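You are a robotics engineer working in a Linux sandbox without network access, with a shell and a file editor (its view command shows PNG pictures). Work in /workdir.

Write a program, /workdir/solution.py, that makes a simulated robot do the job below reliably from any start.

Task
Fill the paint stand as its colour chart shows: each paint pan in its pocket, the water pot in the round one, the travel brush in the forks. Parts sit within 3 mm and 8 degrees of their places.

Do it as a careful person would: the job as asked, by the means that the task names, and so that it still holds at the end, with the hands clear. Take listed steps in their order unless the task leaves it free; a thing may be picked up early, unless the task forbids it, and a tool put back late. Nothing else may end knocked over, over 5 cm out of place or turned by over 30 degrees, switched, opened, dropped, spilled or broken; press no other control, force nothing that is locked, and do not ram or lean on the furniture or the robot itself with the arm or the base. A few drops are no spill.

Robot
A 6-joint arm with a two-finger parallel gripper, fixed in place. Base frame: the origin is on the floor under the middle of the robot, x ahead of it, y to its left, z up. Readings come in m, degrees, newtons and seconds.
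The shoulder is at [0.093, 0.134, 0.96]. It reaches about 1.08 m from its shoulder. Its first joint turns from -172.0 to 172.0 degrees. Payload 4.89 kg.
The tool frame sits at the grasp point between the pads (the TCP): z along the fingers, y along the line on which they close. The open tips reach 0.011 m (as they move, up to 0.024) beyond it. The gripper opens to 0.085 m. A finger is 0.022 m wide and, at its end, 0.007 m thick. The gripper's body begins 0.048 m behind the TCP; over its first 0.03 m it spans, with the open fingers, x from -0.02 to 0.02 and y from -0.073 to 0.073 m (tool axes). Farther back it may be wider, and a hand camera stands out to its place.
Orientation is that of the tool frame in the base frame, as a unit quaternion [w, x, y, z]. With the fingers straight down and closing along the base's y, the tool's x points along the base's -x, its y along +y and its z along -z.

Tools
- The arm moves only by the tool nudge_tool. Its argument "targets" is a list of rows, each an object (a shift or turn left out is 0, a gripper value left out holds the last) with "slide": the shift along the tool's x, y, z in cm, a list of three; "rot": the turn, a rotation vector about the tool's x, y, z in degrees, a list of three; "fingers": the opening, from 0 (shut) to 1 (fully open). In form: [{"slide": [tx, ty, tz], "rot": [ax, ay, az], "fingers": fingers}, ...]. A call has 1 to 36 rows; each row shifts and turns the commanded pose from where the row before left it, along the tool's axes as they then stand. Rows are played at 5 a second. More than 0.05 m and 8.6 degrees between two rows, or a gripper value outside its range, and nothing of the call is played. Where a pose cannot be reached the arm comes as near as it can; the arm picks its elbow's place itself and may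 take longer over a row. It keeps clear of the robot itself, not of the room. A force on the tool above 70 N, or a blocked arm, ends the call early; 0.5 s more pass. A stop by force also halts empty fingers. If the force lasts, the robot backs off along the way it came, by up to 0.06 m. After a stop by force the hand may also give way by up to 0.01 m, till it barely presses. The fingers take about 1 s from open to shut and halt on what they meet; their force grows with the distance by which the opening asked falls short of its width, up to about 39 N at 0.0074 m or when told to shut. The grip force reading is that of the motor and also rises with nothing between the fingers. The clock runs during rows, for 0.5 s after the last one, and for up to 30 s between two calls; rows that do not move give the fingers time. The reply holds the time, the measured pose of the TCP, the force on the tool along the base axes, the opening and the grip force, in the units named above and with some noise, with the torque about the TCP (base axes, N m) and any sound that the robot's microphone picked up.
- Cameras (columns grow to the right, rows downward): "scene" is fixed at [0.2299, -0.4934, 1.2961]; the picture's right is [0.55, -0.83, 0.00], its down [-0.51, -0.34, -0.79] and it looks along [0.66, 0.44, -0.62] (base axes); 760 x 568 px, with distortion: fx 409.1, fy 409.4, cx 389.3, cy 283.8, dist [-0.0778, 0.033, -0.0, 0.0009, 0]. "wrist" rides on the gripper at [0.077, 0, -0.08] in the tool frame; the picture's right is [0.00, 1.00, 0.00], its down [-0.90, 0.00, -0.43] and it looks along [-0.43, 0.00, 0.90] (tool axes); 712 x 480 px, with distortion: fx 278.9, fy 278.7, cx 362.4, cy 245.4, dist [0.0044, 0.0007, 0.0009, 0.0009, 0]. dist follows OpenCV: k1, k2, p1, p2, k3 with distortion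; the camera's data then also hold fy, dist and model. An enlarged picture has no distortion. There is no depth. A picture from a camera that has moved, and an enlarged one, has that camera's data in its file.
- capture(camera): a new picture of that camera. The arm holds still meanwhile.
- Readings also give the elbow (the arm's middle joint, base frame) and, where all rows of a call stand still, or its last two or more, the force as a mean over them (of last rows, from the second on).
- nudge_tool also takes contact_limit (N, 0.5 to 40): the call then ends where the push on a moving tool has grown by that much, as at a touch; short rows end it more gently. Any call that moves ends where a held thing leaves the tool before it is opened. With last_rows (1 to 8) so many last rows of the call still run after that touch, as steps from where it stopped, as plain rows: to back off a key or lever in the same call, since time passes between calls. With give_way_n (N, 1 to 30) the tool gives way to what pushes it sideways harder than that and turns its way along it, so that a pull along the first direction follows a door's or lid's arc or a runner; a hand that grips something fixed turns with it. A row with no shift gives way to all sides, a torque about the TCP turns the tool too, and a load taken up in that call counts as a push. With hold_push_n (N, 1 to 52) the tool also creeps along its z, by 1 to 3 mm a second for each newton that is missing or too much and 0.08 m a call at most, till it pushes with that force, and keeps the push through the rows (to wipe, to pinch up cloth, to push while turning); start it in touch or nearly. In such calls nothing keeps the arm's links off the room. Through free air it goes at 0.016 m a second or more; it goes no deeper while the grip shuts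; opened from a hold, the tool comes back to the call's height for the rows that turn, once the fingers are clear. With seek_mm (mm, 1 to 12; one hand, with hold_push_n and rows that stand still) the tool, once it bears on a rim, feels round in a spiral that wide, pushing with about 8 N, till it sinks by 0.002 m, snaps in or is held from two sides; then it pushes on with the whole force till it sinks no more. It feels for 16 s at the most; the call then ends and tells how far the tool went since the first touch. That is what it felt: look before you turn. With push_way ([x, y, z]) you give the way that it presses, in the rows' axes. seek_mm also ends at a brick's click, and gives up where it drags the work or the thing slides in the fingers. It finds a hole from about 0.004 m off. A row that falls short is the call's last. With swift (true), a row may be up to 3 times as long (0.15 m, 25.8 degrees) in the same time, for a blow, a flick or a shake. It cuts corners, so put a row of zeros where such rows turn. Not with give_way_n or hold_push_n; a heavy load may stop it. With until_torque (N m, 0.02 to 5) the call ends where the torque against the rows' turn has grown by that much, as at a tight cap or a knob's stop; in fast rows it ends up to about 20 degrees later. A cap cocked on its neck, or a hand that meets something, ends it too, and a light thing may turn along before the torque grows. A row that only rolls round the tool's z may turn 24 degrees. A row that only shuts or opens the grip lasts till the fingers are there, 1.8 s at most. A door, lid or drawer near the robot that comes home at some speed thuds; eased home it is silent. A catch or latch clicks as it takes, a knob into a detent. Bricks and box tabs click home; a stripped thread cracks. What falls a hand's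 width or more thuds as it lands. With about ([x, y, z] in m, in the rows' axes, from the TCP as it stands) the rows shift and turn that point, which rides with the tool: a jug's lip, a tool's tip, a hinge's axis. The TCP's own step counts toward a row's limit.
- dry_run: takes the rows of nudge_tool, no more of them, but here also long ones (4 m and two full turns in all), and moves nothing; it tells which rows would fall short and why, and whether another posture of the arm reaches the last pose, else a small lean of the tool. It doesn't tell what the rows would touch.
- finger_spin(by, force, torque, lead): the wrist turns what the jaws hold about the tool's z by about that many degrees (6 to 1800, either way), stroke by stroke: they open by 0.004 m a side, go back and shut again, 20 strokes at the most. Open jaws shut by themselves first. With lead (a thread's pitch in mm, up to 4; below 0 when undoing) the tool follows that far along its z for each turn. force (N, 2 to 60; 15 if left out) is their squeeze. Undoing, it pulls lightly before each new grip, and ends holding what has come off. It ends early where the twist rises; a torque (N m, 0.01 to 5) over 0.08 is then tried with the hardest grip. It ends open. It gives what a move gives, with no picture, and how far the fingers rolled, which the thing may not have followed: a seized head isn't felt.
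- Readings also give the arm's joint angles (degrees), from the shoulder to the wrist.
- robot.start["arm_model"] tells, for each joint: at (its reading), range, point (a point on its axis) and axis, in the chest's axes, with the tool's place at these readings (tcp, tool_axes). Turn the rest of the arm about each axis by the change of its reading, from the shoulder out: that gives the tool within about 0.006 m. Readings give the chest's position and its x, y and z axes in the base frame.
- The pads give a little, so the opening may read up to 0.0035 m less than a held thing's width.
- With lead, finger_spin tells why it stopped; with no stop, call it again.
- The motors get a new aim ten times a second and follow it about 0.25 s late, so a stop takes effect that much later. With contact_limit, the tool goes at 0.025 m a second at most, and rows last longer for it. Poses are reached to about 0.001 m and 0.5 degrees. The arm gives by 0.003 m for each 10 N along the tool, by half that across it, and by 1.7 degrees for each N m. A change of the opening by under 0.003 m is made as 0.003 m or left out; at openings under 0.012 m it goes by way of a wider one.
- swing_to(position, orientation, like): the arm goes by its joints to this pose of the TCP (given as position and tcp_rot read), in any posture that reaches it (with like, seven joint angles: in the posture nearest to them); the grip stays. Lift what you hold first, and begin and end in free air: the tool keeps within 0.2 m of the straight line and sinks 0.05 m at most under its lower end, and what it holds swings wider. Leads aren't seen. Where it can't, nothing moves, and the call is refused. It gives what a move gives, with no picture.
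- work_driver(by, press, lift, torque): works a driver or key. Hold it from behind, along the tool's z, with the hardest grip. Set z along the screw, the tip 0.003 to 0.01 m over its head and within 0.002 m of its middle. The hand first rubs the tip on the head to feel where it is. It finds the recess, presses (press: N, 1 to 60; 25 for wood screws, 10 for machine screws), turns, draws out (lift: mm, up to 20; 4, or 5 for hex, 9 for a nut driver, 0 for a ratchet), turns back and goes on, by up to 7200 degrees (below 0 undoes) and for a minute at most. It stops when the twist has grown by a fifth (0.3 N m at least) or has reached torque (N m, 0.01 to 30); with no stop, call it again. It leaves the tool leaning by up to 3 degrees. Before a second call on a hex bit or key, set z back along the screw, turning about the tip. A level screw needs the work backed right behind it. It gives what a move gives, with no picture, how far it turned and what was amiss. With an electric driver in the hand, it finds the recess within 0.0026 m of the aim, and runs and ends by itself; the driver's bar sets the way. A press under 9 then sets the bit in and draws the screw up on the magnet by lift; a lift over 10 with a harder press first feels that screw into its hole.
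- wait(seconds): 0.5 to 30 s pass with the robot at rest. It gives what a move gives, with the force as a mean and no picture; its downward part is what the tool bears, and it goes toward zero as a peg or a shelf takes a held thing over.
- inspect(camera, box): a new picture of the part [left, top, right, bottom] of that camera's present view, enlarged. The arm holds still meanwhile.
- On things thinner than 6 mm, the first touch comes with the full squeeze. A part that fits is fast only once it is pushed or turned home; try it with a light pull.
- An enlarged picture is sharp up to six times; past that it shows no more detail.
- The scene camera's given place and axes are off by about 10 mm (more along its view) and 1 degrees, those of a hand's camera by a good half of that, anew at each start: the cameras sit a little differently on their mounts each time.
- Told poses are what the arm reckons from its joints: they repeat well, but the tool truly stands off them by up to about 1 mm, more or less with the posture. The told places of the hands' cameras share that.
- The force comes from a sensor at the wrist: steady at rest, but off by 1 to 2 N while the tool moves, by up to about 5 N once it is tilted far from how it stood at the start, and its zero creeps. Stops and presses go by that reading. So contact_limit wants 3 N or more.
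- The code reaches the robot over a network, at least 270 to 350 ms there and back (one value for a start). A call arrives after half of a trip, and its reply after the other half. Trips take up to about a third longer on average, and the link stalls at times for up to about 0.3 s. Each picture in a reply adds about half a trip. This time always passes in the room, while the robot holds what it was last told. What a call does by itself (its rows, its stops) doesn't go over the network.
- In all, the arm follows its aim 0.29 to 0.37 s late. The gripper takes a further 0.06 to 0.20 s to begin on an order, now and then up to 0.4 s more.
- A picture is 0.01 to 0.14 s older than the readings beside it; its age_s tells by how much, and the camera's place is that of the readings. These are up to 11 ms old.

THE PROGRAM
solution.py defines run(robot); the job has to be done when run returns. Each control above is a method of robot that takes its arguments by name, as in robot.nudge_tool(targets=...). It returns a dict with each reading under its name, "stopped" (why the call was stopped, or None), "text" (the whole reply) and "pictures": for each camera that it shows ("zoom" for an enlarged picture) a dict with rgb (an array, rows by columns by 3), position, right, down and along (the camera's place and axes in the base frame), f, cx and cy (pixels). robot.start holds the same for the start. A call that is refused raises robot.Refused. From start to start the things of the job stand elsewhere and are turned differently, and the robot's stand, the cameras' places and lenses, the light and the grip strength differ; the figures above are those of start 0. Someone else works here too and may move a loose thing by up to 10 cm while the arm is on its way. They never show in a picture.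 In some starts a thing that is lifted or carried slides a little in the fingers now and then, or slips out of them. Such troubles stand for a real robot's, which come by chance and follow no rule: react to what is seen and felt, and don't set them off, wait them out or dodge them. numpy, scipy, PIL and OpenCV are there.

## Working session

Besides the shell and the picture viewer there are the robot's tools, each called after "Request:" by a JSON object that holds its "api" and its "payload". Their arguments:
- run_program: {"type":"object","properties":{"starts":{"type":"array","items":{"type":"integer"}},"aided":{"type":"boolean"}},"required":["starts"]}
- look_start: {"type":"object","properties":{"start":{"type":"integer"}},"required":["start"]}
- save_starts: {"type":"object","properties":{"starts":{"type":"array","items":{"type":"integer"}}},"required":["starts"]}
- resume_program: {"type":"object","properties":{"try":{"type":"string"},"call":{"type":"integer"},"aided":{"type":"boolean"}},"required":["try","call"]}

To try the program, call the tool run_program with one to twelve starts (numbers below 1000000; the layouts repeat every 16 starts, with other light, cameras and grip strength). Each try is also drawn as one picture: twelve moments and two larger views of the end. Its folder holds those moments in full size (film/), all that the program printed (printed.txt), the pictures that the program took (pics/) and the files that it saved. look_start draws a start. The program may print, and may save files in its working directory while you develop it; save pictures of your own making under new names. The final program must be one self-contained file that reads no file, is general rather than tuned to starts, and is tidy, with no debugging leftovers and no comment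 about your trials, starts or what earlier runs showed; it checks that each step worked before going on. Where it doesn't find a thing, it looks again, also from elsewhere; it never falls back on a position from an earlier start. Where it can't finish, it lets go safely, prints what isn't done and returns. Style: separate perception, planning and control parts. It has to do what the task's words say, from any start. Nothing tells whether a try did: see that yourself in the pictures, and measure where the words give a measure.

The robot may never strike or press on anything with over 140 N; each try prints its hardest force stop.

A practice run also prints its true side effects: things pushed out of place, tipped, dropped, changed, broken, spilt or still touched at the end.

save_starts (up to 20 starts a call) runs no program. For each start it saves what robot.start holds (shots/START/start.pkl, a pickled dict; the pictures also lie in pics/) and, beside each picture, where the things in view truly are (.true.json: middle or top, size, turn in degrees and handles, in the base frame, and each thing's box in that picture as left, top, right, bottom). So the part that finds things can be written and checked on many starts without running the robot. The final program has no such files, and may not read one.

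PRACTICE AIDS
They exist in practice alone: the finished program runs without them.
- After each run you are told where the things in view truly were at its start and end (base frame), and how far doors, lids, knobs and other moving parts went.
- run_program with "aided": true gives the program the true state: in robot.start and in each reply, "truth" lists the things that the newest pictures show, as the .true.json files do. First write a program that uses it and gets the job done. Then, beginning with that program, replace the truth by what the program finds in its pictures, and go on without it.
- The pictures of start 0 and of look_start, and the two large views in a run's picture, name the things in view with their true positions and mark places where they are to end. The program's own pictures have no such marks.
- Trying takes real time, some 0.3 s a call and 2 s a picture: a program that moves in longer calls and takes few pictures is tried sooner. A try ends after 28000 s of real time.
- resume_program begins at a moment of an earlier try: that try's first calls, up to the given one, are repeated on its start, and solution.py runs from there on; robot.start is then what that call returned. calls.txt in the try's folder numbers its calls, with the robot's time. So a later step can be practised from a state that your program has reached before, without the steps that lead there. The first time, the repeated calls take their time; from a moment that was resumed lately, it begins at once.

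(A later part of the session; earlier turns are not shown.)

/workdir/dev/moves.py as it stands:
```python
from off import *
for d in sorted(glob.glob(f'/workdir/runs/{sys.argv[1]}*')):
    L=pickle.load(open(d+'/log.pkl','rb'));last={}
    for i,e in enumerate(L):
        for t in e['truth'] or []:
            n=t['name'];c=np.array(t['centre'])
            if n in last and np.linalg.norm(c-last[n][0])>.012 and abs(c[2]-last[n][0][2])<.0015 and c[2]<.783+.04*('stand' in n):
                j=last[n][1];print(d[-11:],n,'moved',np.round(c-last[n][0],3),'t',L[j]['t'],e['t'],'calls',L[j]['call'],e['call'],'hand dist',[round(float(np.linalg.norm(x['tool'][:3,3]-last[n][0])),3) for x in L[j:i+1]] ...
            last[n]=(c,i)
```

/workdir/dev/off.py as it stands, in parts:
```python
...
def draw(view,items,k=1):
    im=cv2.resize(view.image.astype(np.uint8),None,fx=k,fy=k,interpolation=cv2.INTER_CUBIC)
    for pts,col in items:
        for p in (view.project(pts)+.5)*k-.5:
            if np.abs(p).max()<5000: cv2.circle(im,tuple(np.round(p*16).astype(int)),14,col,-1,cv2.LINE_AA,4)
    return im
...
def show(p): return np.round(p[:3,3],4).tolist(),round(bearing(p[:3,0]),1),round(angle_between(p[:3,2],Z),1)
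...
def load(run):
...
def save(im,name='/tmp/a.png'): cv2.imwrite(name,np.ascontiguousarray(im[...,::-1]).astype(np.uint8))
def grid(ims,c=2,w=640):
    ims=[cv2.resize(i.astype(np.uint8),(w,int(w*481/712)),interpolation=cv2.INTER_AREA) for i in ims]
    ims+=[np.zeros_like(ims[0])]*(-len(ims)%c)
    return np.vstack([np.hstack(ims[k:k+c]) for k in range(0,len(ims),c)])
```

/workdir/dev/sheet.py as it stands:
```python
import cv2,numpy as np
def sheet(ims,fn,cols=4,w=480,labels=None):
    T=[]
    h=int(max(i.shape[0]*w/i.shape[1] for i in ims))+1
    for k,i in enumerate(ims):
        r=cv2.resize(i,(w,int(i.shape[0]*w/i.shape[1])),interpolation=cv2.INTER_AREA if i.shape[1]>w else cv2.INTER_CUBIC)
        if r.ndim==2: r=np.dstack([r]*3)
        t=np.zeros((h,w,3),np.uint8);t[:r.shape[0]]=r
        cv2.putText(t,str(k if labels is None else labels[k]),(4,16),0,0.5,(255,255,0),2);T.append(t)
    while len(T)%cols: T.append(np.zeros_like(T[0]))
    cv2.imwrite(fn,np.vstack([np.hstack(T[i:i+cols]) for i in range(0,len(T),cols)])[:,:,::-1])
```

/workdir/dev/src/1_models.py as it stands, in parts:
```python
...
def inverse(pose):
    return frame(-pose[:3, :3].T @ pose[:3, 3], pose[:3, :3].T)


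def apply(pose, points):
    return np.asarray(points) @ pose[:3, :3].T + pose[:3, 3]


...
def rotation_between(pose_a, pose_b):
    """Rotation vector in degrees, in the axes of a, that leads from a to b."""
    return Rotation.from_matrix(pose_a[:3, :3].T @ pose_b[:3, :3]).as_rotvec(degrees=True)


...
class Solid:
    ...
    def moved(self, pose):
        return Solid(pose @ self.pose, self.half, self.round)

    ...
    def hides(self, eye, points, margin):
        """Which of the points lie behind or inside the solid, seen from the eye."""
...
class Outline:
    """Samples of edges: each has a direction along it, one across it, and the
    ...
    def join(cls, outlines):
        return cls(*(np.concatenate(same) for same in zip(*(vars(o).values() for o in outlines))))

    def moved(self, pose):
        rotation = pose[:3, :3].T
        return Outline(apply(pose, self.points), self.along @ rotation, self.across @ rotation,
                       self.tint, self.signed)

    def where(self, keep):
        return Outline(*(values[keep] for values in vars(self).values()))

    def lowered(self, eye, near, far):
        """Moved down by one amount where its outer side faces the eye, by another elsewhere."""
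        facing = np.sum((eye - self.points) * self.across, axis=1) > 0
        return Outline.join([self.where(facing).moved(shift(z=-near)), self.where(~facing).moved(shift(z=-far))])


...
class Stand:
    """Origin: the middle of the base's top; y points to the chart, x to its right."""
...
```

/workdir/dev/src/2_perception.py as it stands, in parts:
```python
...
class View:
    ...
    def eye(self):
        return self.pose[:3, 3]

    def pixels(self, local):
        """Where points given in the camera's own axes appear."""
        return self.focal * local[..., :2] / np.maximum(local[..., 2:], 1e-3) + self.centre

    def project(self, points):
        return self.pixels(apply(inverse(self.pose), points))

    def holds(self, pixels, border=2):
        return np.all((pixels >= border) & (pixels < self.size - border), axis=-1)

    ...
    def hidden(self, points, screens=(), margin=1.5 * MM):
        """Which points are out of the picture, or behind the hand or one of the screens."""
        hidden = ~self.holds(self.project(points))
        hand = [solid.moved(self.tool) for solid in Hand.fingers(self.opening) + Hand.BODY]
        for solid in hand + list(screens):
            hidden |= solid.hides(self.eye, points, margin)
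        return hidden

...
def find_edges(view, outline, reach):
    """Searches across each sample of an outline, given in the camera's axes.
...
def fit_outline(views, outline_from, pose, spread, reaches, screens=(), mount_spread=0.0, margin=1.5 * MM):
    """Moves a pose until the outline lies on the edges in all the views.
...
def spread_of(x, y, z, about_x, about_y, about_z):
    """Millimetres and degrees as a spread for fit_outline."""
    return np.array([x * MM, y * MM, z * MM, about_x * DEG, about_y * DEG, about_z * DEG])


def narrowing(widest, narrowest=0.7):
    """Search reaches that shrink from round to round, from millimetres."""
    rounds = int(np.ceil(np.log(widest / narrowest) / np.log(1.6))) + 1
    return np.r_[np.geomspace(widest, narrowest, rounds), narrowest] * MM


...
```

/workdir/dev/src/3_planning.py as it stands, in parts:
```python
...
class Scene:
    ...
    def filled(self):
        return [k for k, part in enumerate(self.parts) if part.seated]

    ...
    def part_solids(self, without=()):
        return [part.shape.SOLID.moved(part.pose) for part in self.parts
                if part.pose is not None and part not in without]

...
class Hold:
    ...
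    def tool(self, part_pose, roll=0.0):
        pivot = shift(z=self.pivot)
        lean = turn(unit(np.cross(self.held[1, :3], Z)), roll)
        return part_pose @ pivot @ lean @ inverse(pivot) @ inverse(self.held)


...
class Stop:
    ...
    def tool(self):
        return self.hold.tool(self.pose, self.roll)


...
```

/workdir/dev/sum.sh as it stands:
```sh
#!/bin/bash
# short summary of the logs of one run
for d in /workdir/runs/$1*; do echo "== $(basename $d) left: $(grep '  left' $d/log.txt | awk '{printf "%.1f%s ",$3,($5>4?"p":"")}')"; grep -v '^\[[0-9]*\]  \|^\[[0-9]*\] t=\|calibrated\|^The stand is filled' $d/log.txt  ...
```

```bash
cd /workdir; dev/sum.sh 011 190; cd dev; python3 moves.py 011 | grep -v hub | cut -c1-170
```

```text
== 011_start10 left: 0.0 0.1 0.2 -0.3 -0.2 0.0 0.0 -0.1 0.1 0.3 3.2 3.2p 3.3 3.0p 4.6 3.5 3.4p -0.2 -0.5 1.7 1.2 
[34] ! slid from [958.1, -33.2, 769.3] yaw -178.1 tilt 0.1 goal [878.1, -33.2, 769.3] yaw -178.1 tilt 0.1 got [879.8, -32.2, 769.2] yaw -178.8 tilt 0.1
[100] ! v33 sits pan 3 of the back row [-0.0, -0.0, -0.0] 0.0 False sup 0.72 seen 1.00
[103] ! v34 searched [('pan 3 of the back row', '[906.6, -64.7, 764.6] yaw 1.4 tilt 0.0')] boards 3
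[142] ! v46 searched [('pan 2 of the front row', '[837.7, -249.9, 766.3] yaw 81.7 tilt 0.0')] boards 3
[166] ! v53 track locate_stand False sup 0.67 seen 0.38 [0.0, 0.0, 0.0] [0.0, 0.0, 0.0]
[167] ! v54 track locate_stand False sup 0.67 seen 0.38 [0.0, 0.0, 0.0] [0.0, 0.0, 0.0]
[167] ! v54 find_stand False
[209] ! v69 track locate_stand False sup 0.66 seen 0.25 [0.0, 0.0, 0.0] [0.0, 0.0, 0.0]
[215] ! v71 track place False sup 0.63 seen 0.27 [0.0, 0.0, 0.0] [0.0, 0.0, 0.0]
[227] ! v75 track locate_stand False sup 0.66 seen 0.27 [0.0, 0.0, 0.0] [0.0, 0.0, 0.0]
[228] ! v76 track locate_stand False sup 0.69 seen 0.27 [0.0, 0.0, 0.0] [0.0, 0.0, 0.0]
[228] ! v76 find_stand False
[235] ! v79 track locate_stand False sup 0.68 seen 0.29 [0.0, 0.0, 0.0] [0.0, 0.0, 0.0]
[236] ! v80 track locate_stand False sup 0.68 seen 0.29 [0.0, 0.0, 0.0] [0.0, 0.0, 0.0]
[236] ! v80 find_stand False
[253] ! v87 track locate_stand False sup 0.69 seen 0.26 [0.0, 0.0, 0.0] [0.0, 0.0, 0.0]
[274] ! v94 track locate_stand False sup 0.67 seen 0.27 [0.0, 0.0, 0.0] [0.0, 0.0, 0.0]
[275] ! v95 track locate_stand False sup 0.67 seen 0.27 [0.0, 0.0, 0.0] [0.0, 0.0, 0.0]
[275] ! v95 find_stand False
[285] ! v100 track locate_stand False sup 0.70 seen 0.29 [0.0, 0.0, 0.0] [0.0, 0.0, 0.0]
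[286] ! v101 track locate_stand False sup 0.70 seen 0.27 [0.0, 0.0, 0.0] [0.0, 0.0, 0.0]
[286] ! v101 find_stand False
Setback with the water pot: it does not line up with its place.
[300] ! set down [839.5, -246.9, 766.1] yaw 121.4 tilt 0.2
[311] ! v109 track locate_stand False sup 0.69 seen 0.27 [0.0, 0.0, 0.0] [0.0, 0.0, 0.0]
[312] ! v110 track locate_stand False sup 0.65 seen 0.27 [0.0, 0.0, 0.0] [0.0, 0.0, 0.0]
[312] ! v110 find_stand False
[319] ! v113 track locate_stand False sup 0.67 seen 0.29 [0.0, 0.0, 0.0] [0.0, 0.0, 0.0]
[325] ! v115 track place False sup 0.68 seen 0.22 [0.0, 0.0, 0.0] [0.0, 0.0, 0.0]
[337] ! v119 track locate_stand False sup 0.69 seen 0.38 [0.0, 0.0, 0.0] [0.0, 0.0, 0.0]
[338] ! v120 track locate_stand False sup 0.69 seen 0.38 [0.0, 0.0, 0.0] [0.0, 0.0, 0.0]
[338] ! v120 find_stand False
[345] ! v123 track locate_stand False sup 0.69 seen 0.38 [0.0, 0.0, 0.0] [0.0, 0.0, 0.0]
[346] ! v124 track locate_stand False sup 0.69 seen 0.38 [0.0, 0.0, 0.0] [0.0, 0.0, 0.0]
[346] ! v124 find_stand False
[353] ! v127 track locate_stand False sup 0.69 seen 0.37 [0.0, 0.0, 0.0] [0.0, 0.0, 0.0]
[354] ! v128 track locate_stand False sup 0.69 seen 0.37 [0.0, 0.0, 0.0] [0.0, 0.0, 0.0]
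[354] ! v128 find_stand False
[361] ! v131 track locate_stand False sup 0.69 seen 0.38 [0.0, 0.0, 0.0] [0.0, 0.0, 0.0]
[362] ! v132 track locate_stand False sup 0.69 seen 0.38 [0.0, 0.0, 0.0] [0.0, 0.0, 0.0]
[362] ! v132 find_stand False
Setback with the travel brush: it does not line up with its place.
[371] ! set down [885.1, 22.9, 787.5] yaw -179.0 tilt 0.3
[382] ! v138 track locate_stand False sup 0.67 seen 0.39 [0.0, 0.0, 0.0] [0.0, 0.0, 0.0]
[383] ! v139 track locate_stand False sup 0.67 seen 0.39 [0.0, 0.0, 0.0] [0.0, 0.0, 0.0]
[383] ! v139 find_stand False
[390] ! v142 track locate_stand False sup 0.69 seen 0.37 [0.0, 0.0, 0.0] [0.0, 0.0, 0.0]
[391] ! v143 track locate_stand False sup 0.69 seen 0.37 [0.0, 0.0, 0.0] [0.0, 0.0, 0.0]
[391] ! v143 find_stand False
[413] ! v148 track locate_stand False sup 0.63 seen 1.00 [0.0, 0.0, 0.0] [0.0, 0.0, 0.0]
[414] ! v149 track locate_stand False sup 0.61 seen 1.00 [0.0, 0.0, 0.0] [0.0, 0.0, 0.0]
[414] ! v149 find_stand [957.0, -23.7, 769.2] yaw 1.8 tilt 0.1
[414] ! slid from [879.5, -32.2, 770.5] yaw -178.8 tilt 0.6 goal [959.5, -33.1, 770.5] yaw -178.8 tilt 0.6 got [957.0, -23.7, 769.2] yaw 1.8 tilt 0.1
[416] ! v150 track locate_stand False sup 0.31 seen 0.96 [0.0, 0.0, 0.0] [0.0, 0.0, 0.0]
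[417] ! v151 track locate_stand False sup 0.38 seen 0.96 [0.0, 0.0, 0.0] [0.0, 0.0, 0.0]
[417] ! v151 find_stand False
[419] ! v152 track locate_stand False sup 0.45 seen 0.94 [0.0, 0.0, 0.0] [0.0, 0.0, 0.0]
[419] ! v152 find_stand [957.1, -31.4, 769.5] yaw -178.0 tilt 0.0
== 011_start12 left: 0.1 -0.1 -0.3 0.5 -0.0 -0.2 0.2 -0.1 0.3 3.0 2.5p 3.1 2.6p 3.3 2.6p -0.8 1.7 0.8p 
[34] ! v12 track locate_stand False sup 0.31 seen 1.00 [0.0, 0.0, 0.0] [0.0, 0.0, 0.0]
[35] ! v13 track locate_stand False sup 0.31 seen 1.00 [0.0, 0.0, 0.0] [0.0, 0.0, 0.0]
[35] ! v13 find_stand [878.1, -91.2, 768.6] yaw 63.8 tilt 0.4
[35] ! slid from [919.8, -108.9, 768.8] yaw 64.6 tilt 0.1 goal [919.8, -108.9, 768.8] yaw 54.6 tilt 0.1 got [878.1, -91.2, 768.6] yaw 63.8 tilt 0.4
[54] ! slid from [878.5, -91.5, 768.8] yaw 63.7 tilt 0.3 goal [878.5, -91.5, 768.8] yaw 53.7 tilt 0.3 got [880.1, -90.8, 768.7] yaw 54.8 tilt 0.3
   [61] nudge_tool ['heard: thud', 'stopped in row 14: the held thing left the tool; the commanded pose is now the measured one'] width 0.012
Setback with pan 3 of the back row: it slipped out of the fingers.
[85] ! v29 searched [('pan 3 of the back row', False)] boards 3
Setback with pan 3 of the back row: it is not found lying upright anywhere.
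[314] ! v102 searched [('pan 3 of the back row', False)] boards 3
Setback with pan 3 of the back row: it is not found lying upright anywhere.
[339] ! v114 searched [('pan 3 of the back row', False)] boards 3
Setback with pan 3 of the back row: it is not found lying upright anywhere.
Not in place: pan 3 of the back row.
== 011_start2 left: -0.5 -0.1 -0.1 -0.2 0.1 0.3 0.1 -0.1 0.3 1.8 2.6 2.5p 2.2 2.1p 2.2 2.2p 1.9 1.8p 2.5 -0.3p -1.1 
[98] ! v33 sits pan 2 of the front row [0.0, 0.0, -0.0] 0.0 False sup 0.82 seen 1.00
[101] ! v34 searched [('pan 2 of the front row', '[801.3, -79.7, 764.7] yaw 13.3 tilt 0.0')] boards 2
[149] ! v49 sits pan 2 of the back row [0.0, -0.0, -0.0] 0.0 False sup 0.82 seen 1.00
[152] ! v50 searched [('pan 2 of the back row', '[788.7, -29.3, 764.9] yaw 13.2 tilt 0.0')] boards 2
[180] ! set down [847.3, -310.2, 768.4] yaw -166.9 tilt 0.2
== 011_start4 left: -0.1 -0.0 -0.3 -0.1 0.1 -0.0 -0.1 -0.3 0.3 3.9 -0.2 2.9 3.0p 2.8 0.1p -0.9 
[35] ! slid from [933.0, -60.6, 767.9] yaw 79.7 tilt 0.2 goal [933.0, -60.6, 767.9] yaw 94.7 tilt 0.2 got [933.4, -60.8, 767.9] yaw 94.2 tilt 0.2
[193] ! set down [863.2, -250.3, 768.7] yaw -114.3 tilt 0.1
[204] ! v63 track locate_stand False sup 0.67 seen 0.21 [0.0, 0.0, 0.0] [0.0, 0.0, 0.0]
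[210] ! v65 track place False sup 0.59 seen 0.24 [0.0, 0.0, 0.0] [0.0, 0.0, 0.0]
[260] ! slid from [933.2, -60.8, 769.7] yaw 94.1 tilt 0.3 goal [933.2, -60.8, 769.7] yaw 79.1 tilt 0.3 got [935.2, -60.9, 769.1] yaw 80.1 tilt 0.4
011_start10 paint stand moved [-0.079  0.002  0.   ] t 78.8 141.2 calls 24 34 hand dist [0.175, 0.194]
011_start10 paint stand moved [0.077 0.001 0.   ] t 1092.5 1121.1 calls 403 413 hand dist [0.074, 0.161]
011_start10 yellow paint pan moved [0.077 0.002 0.   ] t 1092.5 1121.1 calls 403 413 hand dist [0.135, 0.222]
011_start10 orange paint pan moved [0.077 0.003 0.   ] t 1092.5 1121.1 calls 403 413 hand dist [0.108, 0.216]
011_start10 red paint pan moved [0.078 0.002 0.   ] t 1092.5 1121.1 calls 403 413 hand dist [0.12, 0.212]
011_start10 pink paint pan moved [0.077 0.001 0.   ] t 1092.5 1121.1 calls 403 413 hand dist [0.088, 0.206]
011_start10 purple paint pan moved [0.078 0.001 0.   ] t 1092.5 1121.1 calls 403 413 hand dist [0.112, 0.207]
011_start10 blue paint pan moved [0.077 0.002 0.   ] t 1092.5 1121.1 calls 403 413 hand dist [0.078, 0.201]
011_start10 teal paint pan moved [0.078 0.001 0.   ] t 1092.5 1121.1 calls 403 413 hand dist [0.113, 0.207]
011_start10 green paint pan moved [0.077 0.001 0.   ] t 1092.5 1121.1 calls 403 413 hand dist [0.079, 0.201]
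011_start10 brown paint pan moved [0.078 0.001 0.   ] t 1092.5 1121.1 calls 403 413 hand dist [0.122, 0.212]
011_start10 black paint pan moved [0.077 0.001 0.   ] t 1092.5 1121.1 calls 403 413 hand dist [0.091, 0.206]
011_start10 water pot moved [0.077 0.    0.   ] t 1092.5 1121.1 calls 403 413 hand dist [0.138, 0.216]
011_start12 paint stand moved [-0.041  0.017  0.   ] t 81.0 105.2 calls 25 34 hand dist [0.171, 0.168]
/011_start4 yellow paint pan moved [-0.019  0.009  0.   ] t 649.4 679.1 calls 250 260 hand dist [0.13, 0.197]
/011_start4 orange paint pan moved [-0.02  -0.003  0.   ] t 649.4 679.1 calls 250 260 hand dist [0.104, 0.209]
/011_start4 red paint pan moved [-0.012  0.009  0.   ] t 649.4 679.1 calls 250 260 hand dist [0.116, 0.199]
/011_start4 brown paint pan moved [0.011 0.008 0.   ] t 649.4 679.1 calls 250 260 hand dist [0.119, 0.23]
/011_start4 black paint pan moved [ 0.011 -0.005  0.   ] t 649.4 679.1 calls 250 260 hand dist [0.09, 0.24]
/011_start4 water pot moved [0.023 0.005 0.   ] t 649.4 679.1 calls 250 260 hand dist [0.136, 0.251]
```

```bash
cd /workdir/dev; cat > /tmp/t.py <<'E'
from off import *
L,view,scene=load('011_start12')
p=np.array([[0.983,0.05,0.757]])
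ims=[]
for i in range(17,31):
    v=view(i);px=v.project(p)[0]
    print(i,L[i]['call'],L[i]['t'],np.round(v.tool[:3,3],3),px.round(),v.image.shape,[np.round(t['centre'],3).tolist() for t in L[i]['truth'] if t['name'].startswith('purple')])
    if v.holds(px[None],10)[0] and len(ims)<4:
        x,y=px.astype(int);im=v.image[max(y-100,0):y+100,max(x-150,0):x+150];ims.append(im)
save(grid(ims,2,500))
print([t for t in L[29]['truth'] if t['name'].startswith('purple')])
E
python3 /tmp/t.py 2>&1 || (cp /tmp/t.py t_.py; python3 t_.py); grep -n '^\[5[4-9]\|^\[6[0-3]' ../runs/011_start12/log.txt | cut -c1-200; sed -n 55,63p ../runs/011_start12/calls.txt
```

```text
Traceback (most recent call last):
  File "/tmp/t.py", line 1, in <module>
    from off import *
ModuleNotFoundError: No module named 'off'
17 54 168.7 [ 0.849 -0.128  0.97 ] [174. 263.] (481, 712, 3) [[0.92, 0.145, 0.772]]
18 57 176.4 [0.923 0.143 0.832] [752. -99.] (481, 712, 3) [[0.92, 0.145, 0.772]]
19 65 202.2 [ 0.931 -0.09   0.937] [622. 365.] (481, 712, 3) [[0.983, 0.05, 0.757]]
20 67 207.3 [ 0.974 -0.107  0.943] [677. 236.] (481, 712, 3) [[0.983, 0.05, 0.757]]
21 69 212.9 [ 0.823 -0.113  0.937] [668. 470.] (481, 712, 3) [[0.983, 0.05, 0.757]]
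22 71 219.4 [0.977 0.097 0.942] [259. 331.] (481, 712, 3) [[0.983, 0.05, 0.757]]
23 73 224.8 [0.827 0.1   0.937] [297. 570.] (481, 712, 3) [[0.983, 0.05, 0.757]]
24 75 231.2 [ 0.952 -0.304  0.943] [1243.  -86.] (481, 712, 3) [[0.983, 0.05, 0.757]]
25 77 237.1 [ 0.817 -0.323  0.937] [1056.  230.] (481, 712, 3) [[0.983, 0.05, 0.757]]
26 79 245.4 [0.963 0.294 0.945] [-231.  242.] (481, 712, 3) [[0.983, 0.05, 0.757]]
27 81 250.7 [0.828 0.313 0.937] [-111.  468.] (481, 712, 3) [[0.983, 0.05, 0.757]]
28 83 259.6 [ 0.924 -0.487  0.938] [ 6119. -3283.] (481, 712, 3) [[0.983, 0.05, 0.757]]
29 85 265.5 [ 0.795 -0.519  0.941] [1960. -456.] (481, 712, 3) [[0.983, 0.05, 0.757]]
30 89 280.9 [0.918 0.196 0.831] [-243.  384.] (481, 712, 3) [[0.983, 0.05, 0.757]]
[{'name': 'purple paint pan', 'centre': [0.983, 0.05, 0.757], 'size': [0.019, 0.03, 0.013], 'yaw': 123.0, 'tilt': 180, 'foot_top_z': [0.75, 0.763]}]
12:[54]   v17 track locate_stand True sup 0.94 seen 1.00 [1.43, -0.89, -0.07] [0.03, -0.03, 1.04]
13:[54] ! slid from [878.5, -91.5, 768.8] yaw 63.7 tilt 0.3 goal [878.5, -91.5, 768.8] yaw 53.7 tilt 0.3 got [880.1, -90.8, 768.7] yaw 54.8 tilt 0.3
14:[54] t=168.7 pan 3 of the back row [920.2, 144.6, 765.6] yaw 75.2 tilt 0.0 direct True hold 19/0.8 roll 0 open 29 cost 0.0
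15:[57] t=176.4 pan 3 of the back row [919.3, 144.4, 765.6] yaw 75.1 tilt 0.0 direct True hold 19/0.8 roll 0 open 29 cost 0.0
55 171.8 s nudge_tool
56 176.4 s nudge_tool
57 176.8 s inspect
58 180.4 s nudge_tool
59 182.9 s nudge_tool
60 185.9 s nudge_tool
61 189.8 s nudge_tool
62 192.8 s nudge_tool
63 199.8 s nudge_tool
```

View /tmp/a.png

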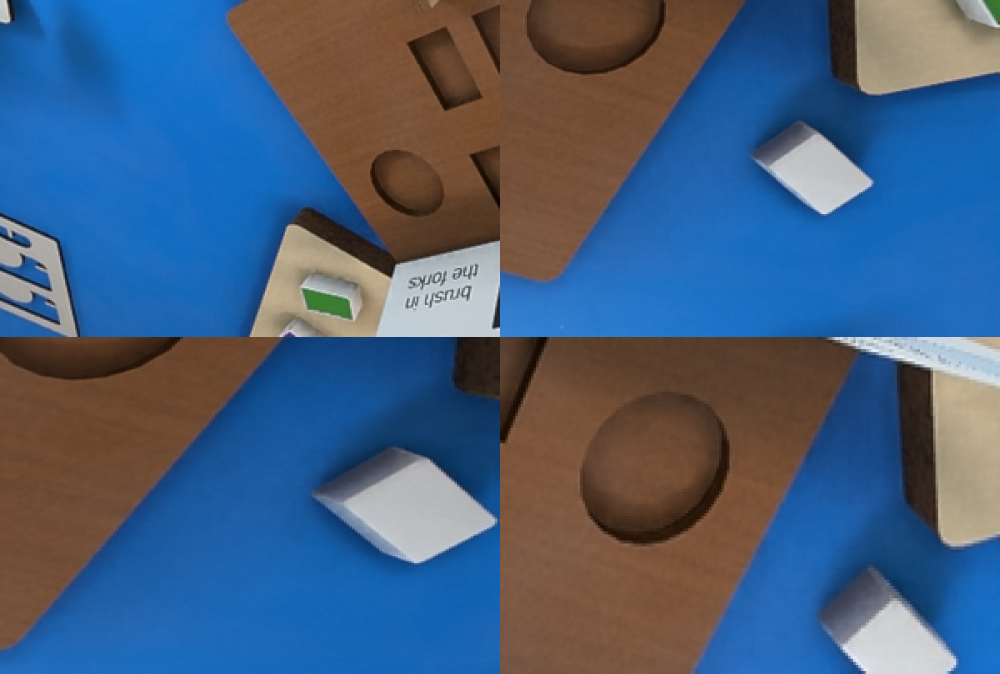

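```bash
cd /workdir/dev; cat > run.sh <<'E'
#!/bin/bash
# run a snippet from stdin with the offline helpers
cd /workdir/dev; (echo 'from off import *'; cat) > t_.py; python3 t_.py "$@"
E
chmod +x run.sh; cat >> off.py <<'E'
def edges_drawn(v,fn,pose,screens=(),reach=.6e-3,margin=1.5e-3,k=1):
    local=inverse(v.pose)@pose;o=fn(inverse(local)[:3,3]);o=o.where(~v.hidden(apply(pose,o.points),screens,margin))
    m=o.moved(local);e,n,s=find_edges(v,m,reach);px=v.pixels(m.points);miss=np.abs(np.sum((px-e)*n,1))*m.points[:,2]/v.focal
    ok=(s>0)&(miss<max(np.median(m.points[:,2])/v.focal,.33e-3));P=apply(pose,o.points)
    return draw(v,[(P[ok],(0,255,0)),(P[~ok],(255,0,0))],k)
SH={'Pan':Pan,'Pot':Pot,'Brush':Brush}
def screens_of(L,i,sc):
    ld=L[i]['scene'].get('load');return sc.part_solids()+([SH[ld[0]].SOLID.moved(L[i]['tool']@ld[1])] if ld else [])
E
./run.sh <<'E'
L,view,scene=load('011_start10')
ims=[]
for i in (53,69,119,148):
    v=view(i);sc=scene(i);scr=screens_of(L,i,sc);fn=partial(Stand.outline,filled=sc.filled())
    f=fit_outline([v],fn,sc.stand,spread_of(2,2,.3,.15,.15,1),narrowing(2.5,.5),scr)
    print(i,f.support,f.seen,show(f.pose),show(sc.stand))
    ims.append(edges_drawn(v,fn,f.pose,scr))
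save(grid(ims,2,712))
E
```

```text
53 0.6666666666666666 0.37994722955145116 ([0.8798, -0.0329, 0.7696], np.float64(-178.8), np.float64(0.1)) ([0.8798, -0.0324, 0.7697], np.float64(-178.9), np.float64(0.3))
69 0.6626506024096386 0.25227963525835867 ([0.8798, -0.0326, 0.769], np.float64(-178.8), np.float64(0.2)) ([0.8801, -0.0331, 0.7692], np.float64(-178.8), np.float64(0.1))
119 0.6923076923076923 0.3781818181818182 ([0.8801, -0.0319, 0.7694], np.float64(-178.8), np.float64(0.2)) ([0.8799, -0.0326, 0.7693], np.float64(-178.7), np.float64(0.1))
148 0.6327272727272727 1.0 ([0.9573, -0.0312, 0.7704], np.float64(-178.2), np.float64(0.6)) ([0.9595, -0.0331, 0.7705], np.float64(-178.8), np.float64(0.6))
```

View /tmp/a.png

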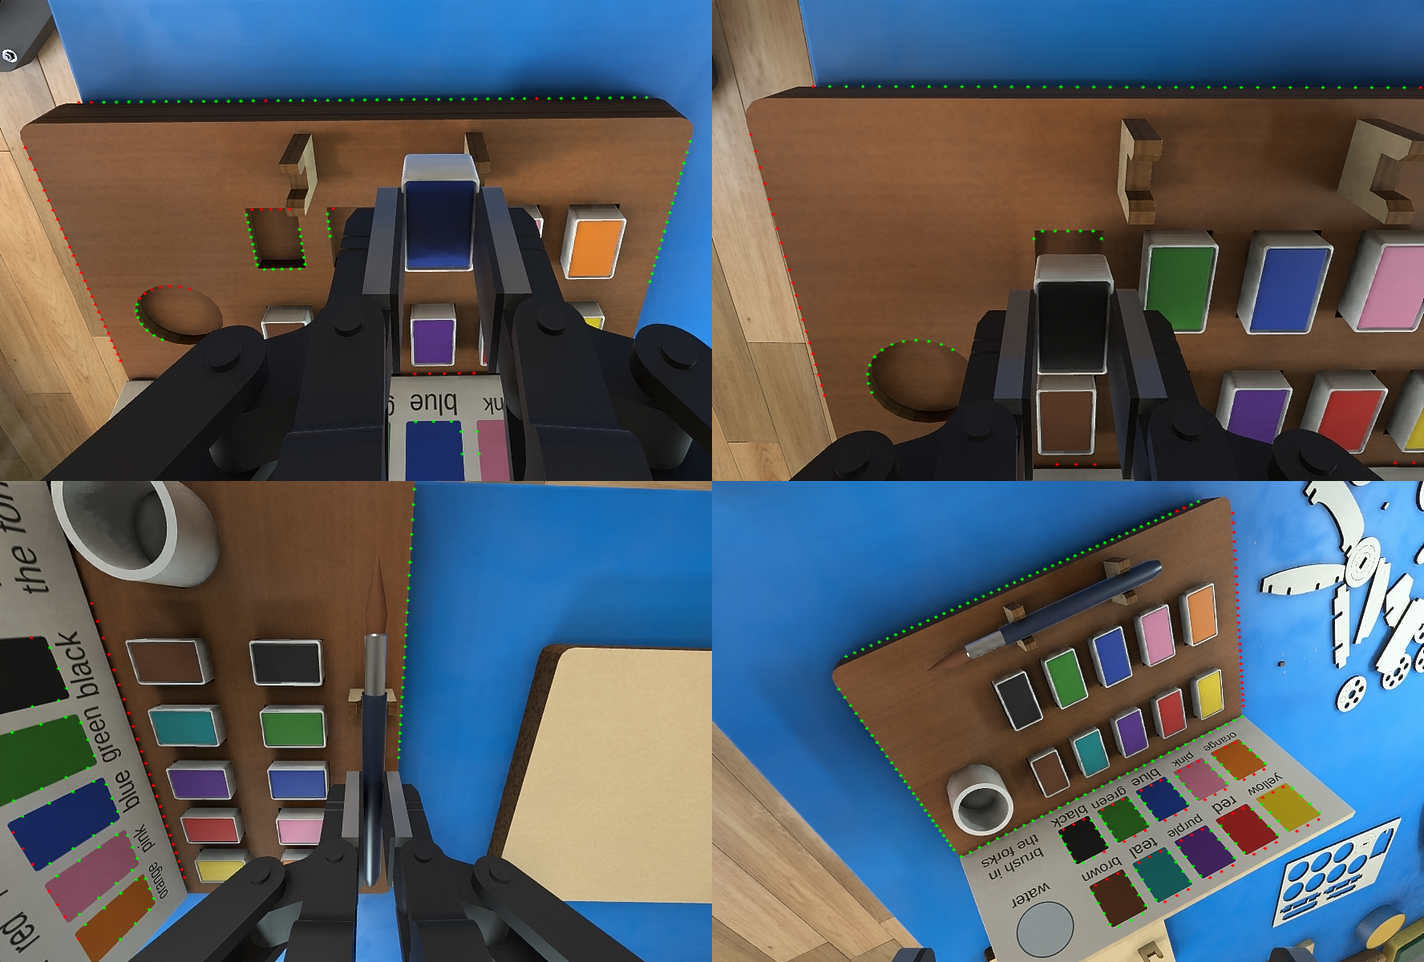

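```bash
cd /workdir/dev; ./run.sh <<'E'
ims=[]
def base(eye):
    e=Outline.join(Stand.RECESSES)
    for s in Stand.FORK_SOLIDS+[Stand.CHART_SOLID]: e=e.where(~s.hides(eye,e.points,1.5e-3))
    return e
for r in ('011_start10','011_start2','011_start4','011_start12','010_start13','010_start7'):
    L,view,scene=load(r);sc=scene(8);vs=[view(i) for i in range(1,7)]
    for v in vs: v.pose=v.told@L[8]['err']
    f=fit_outline(vs,base,sc.stand,spread_of(2,2,2,1,1,1),narrowing(1.5,.6),mount_spread=spread_of(1,1,1,.3,.3,.3))
    for v in vs: v.pose=v.pose@f.mount_step
    st=f.pose
    pr=Stand.PRINT.moved(inverse(Stand.CHART))
    g=fit_outline(vs,lambda e:pr,st@Stand.CHART,spread_of(2,2,2,2,1,1),narrowing(1.5,.6))
    d=inverse(st@Stand.CHART)@g.pose
    ft=Stand.CHART_FOOT
    h=fit_outline(vs,lambda e:ft,st,spread_of(0,2,2,0,0,0),narrowing(2,.6));e=inverse(st)@h.pose
    out=[]
    for side in (X,-X,-Y):
        def b(eye):
            o=Stand.BORDER.lowered(eye,Stand.THICK,0);return o.where(o.across@side>.5)
        k=fit_outline(vs,b,st,spread_of(2*abs(side[0]),2*abs(side[1]),0,0,0,0),narrowing(1.5,.6));out.append(round(float((inverse(st)@k.pose)[:3,3]@side*1e3),2))
    print(r,'sup',round(f.support,2),'d',(inverse(sc.stand)@st)[:3,3].round(5)*1e3,'| print',round(g.support,2),(d[:3,3]*1e3).round(2),rotation_between(np.eye(4),d).round(2),'| foot',round(h.support,2),(e[:3,3]*1e3).round(2),'border',out)
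L,view,scene=load('011_start10');v=view(119);sc=scene(119)
im=draw(v,[(apply(sc.stand,Stand.CHART_FOOT.points),(255,0,0))],1)[200:420,40:260]
v2=view(53);im2=draw(v2,[(apply(sc.stand,Stand.CHART_FOOT.points),(255,0,0))],1)[310:420,380:490]
save(np.hstack([cv2.resize(im,(550,550)),cv2.resize(im2,(550,550))]))
E
```

```text
011_start10 sup 1.0 d [-0.01  0.05 -0.04] | print 0.97 [-0.03 -0.01  0.57] [-0.09  0.03 -0.1 ] | foot 0.99 [ 0.   -0.22  2.2 ] border [-0.17, -0.01, -0.09]
011_start2 sup 1.0 d [-0.01  0.02 -0.15] | print 0.98 [ 0.1  -0.15  0.46] [-0.1  -0.01  0.05] | foot 1.0 [ 0.   -0.14  2.02] border [-0.08, -0.11, -0.19]
011_start4 sup 1.0 d [0.9  0.18 0.08] | print 1.0 [0.08 0.16 0.61] [-0.04 -0.   -0.04] | foot 1.0 [ 0.   -0.22  2.19] border [-0.18, -0.11, -0.1]
011_start12 sup 1.0 d [0.12 0.55 0.08] | print 1.0 [-0.07  0.04  0.58] [-0.12  0.05 -0.07] | foot 1.0 [-0.   -0.23  2.27] border [-0.15, -0.1, -0.07]
010_start13 sup 1.0 d [-0.02 -0.   -0.07] | print 0.98 [ 0.01 -0.18  0.39] [-0.14  0.06 -0.11] | foot 1.0 [-0.   -0.16  1.98] border [-0.07, -0.05, -0.19]
010_start7 sup 1.0 d [ 0.08  0.07 -0.06] | print 0.93 [0.03 0.15 0.51] [-0.03 -0.05  0.08] | foot 0.99 [ 0.   -0.21  2.12] border [-0.11, -0.02, -0.12]
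```

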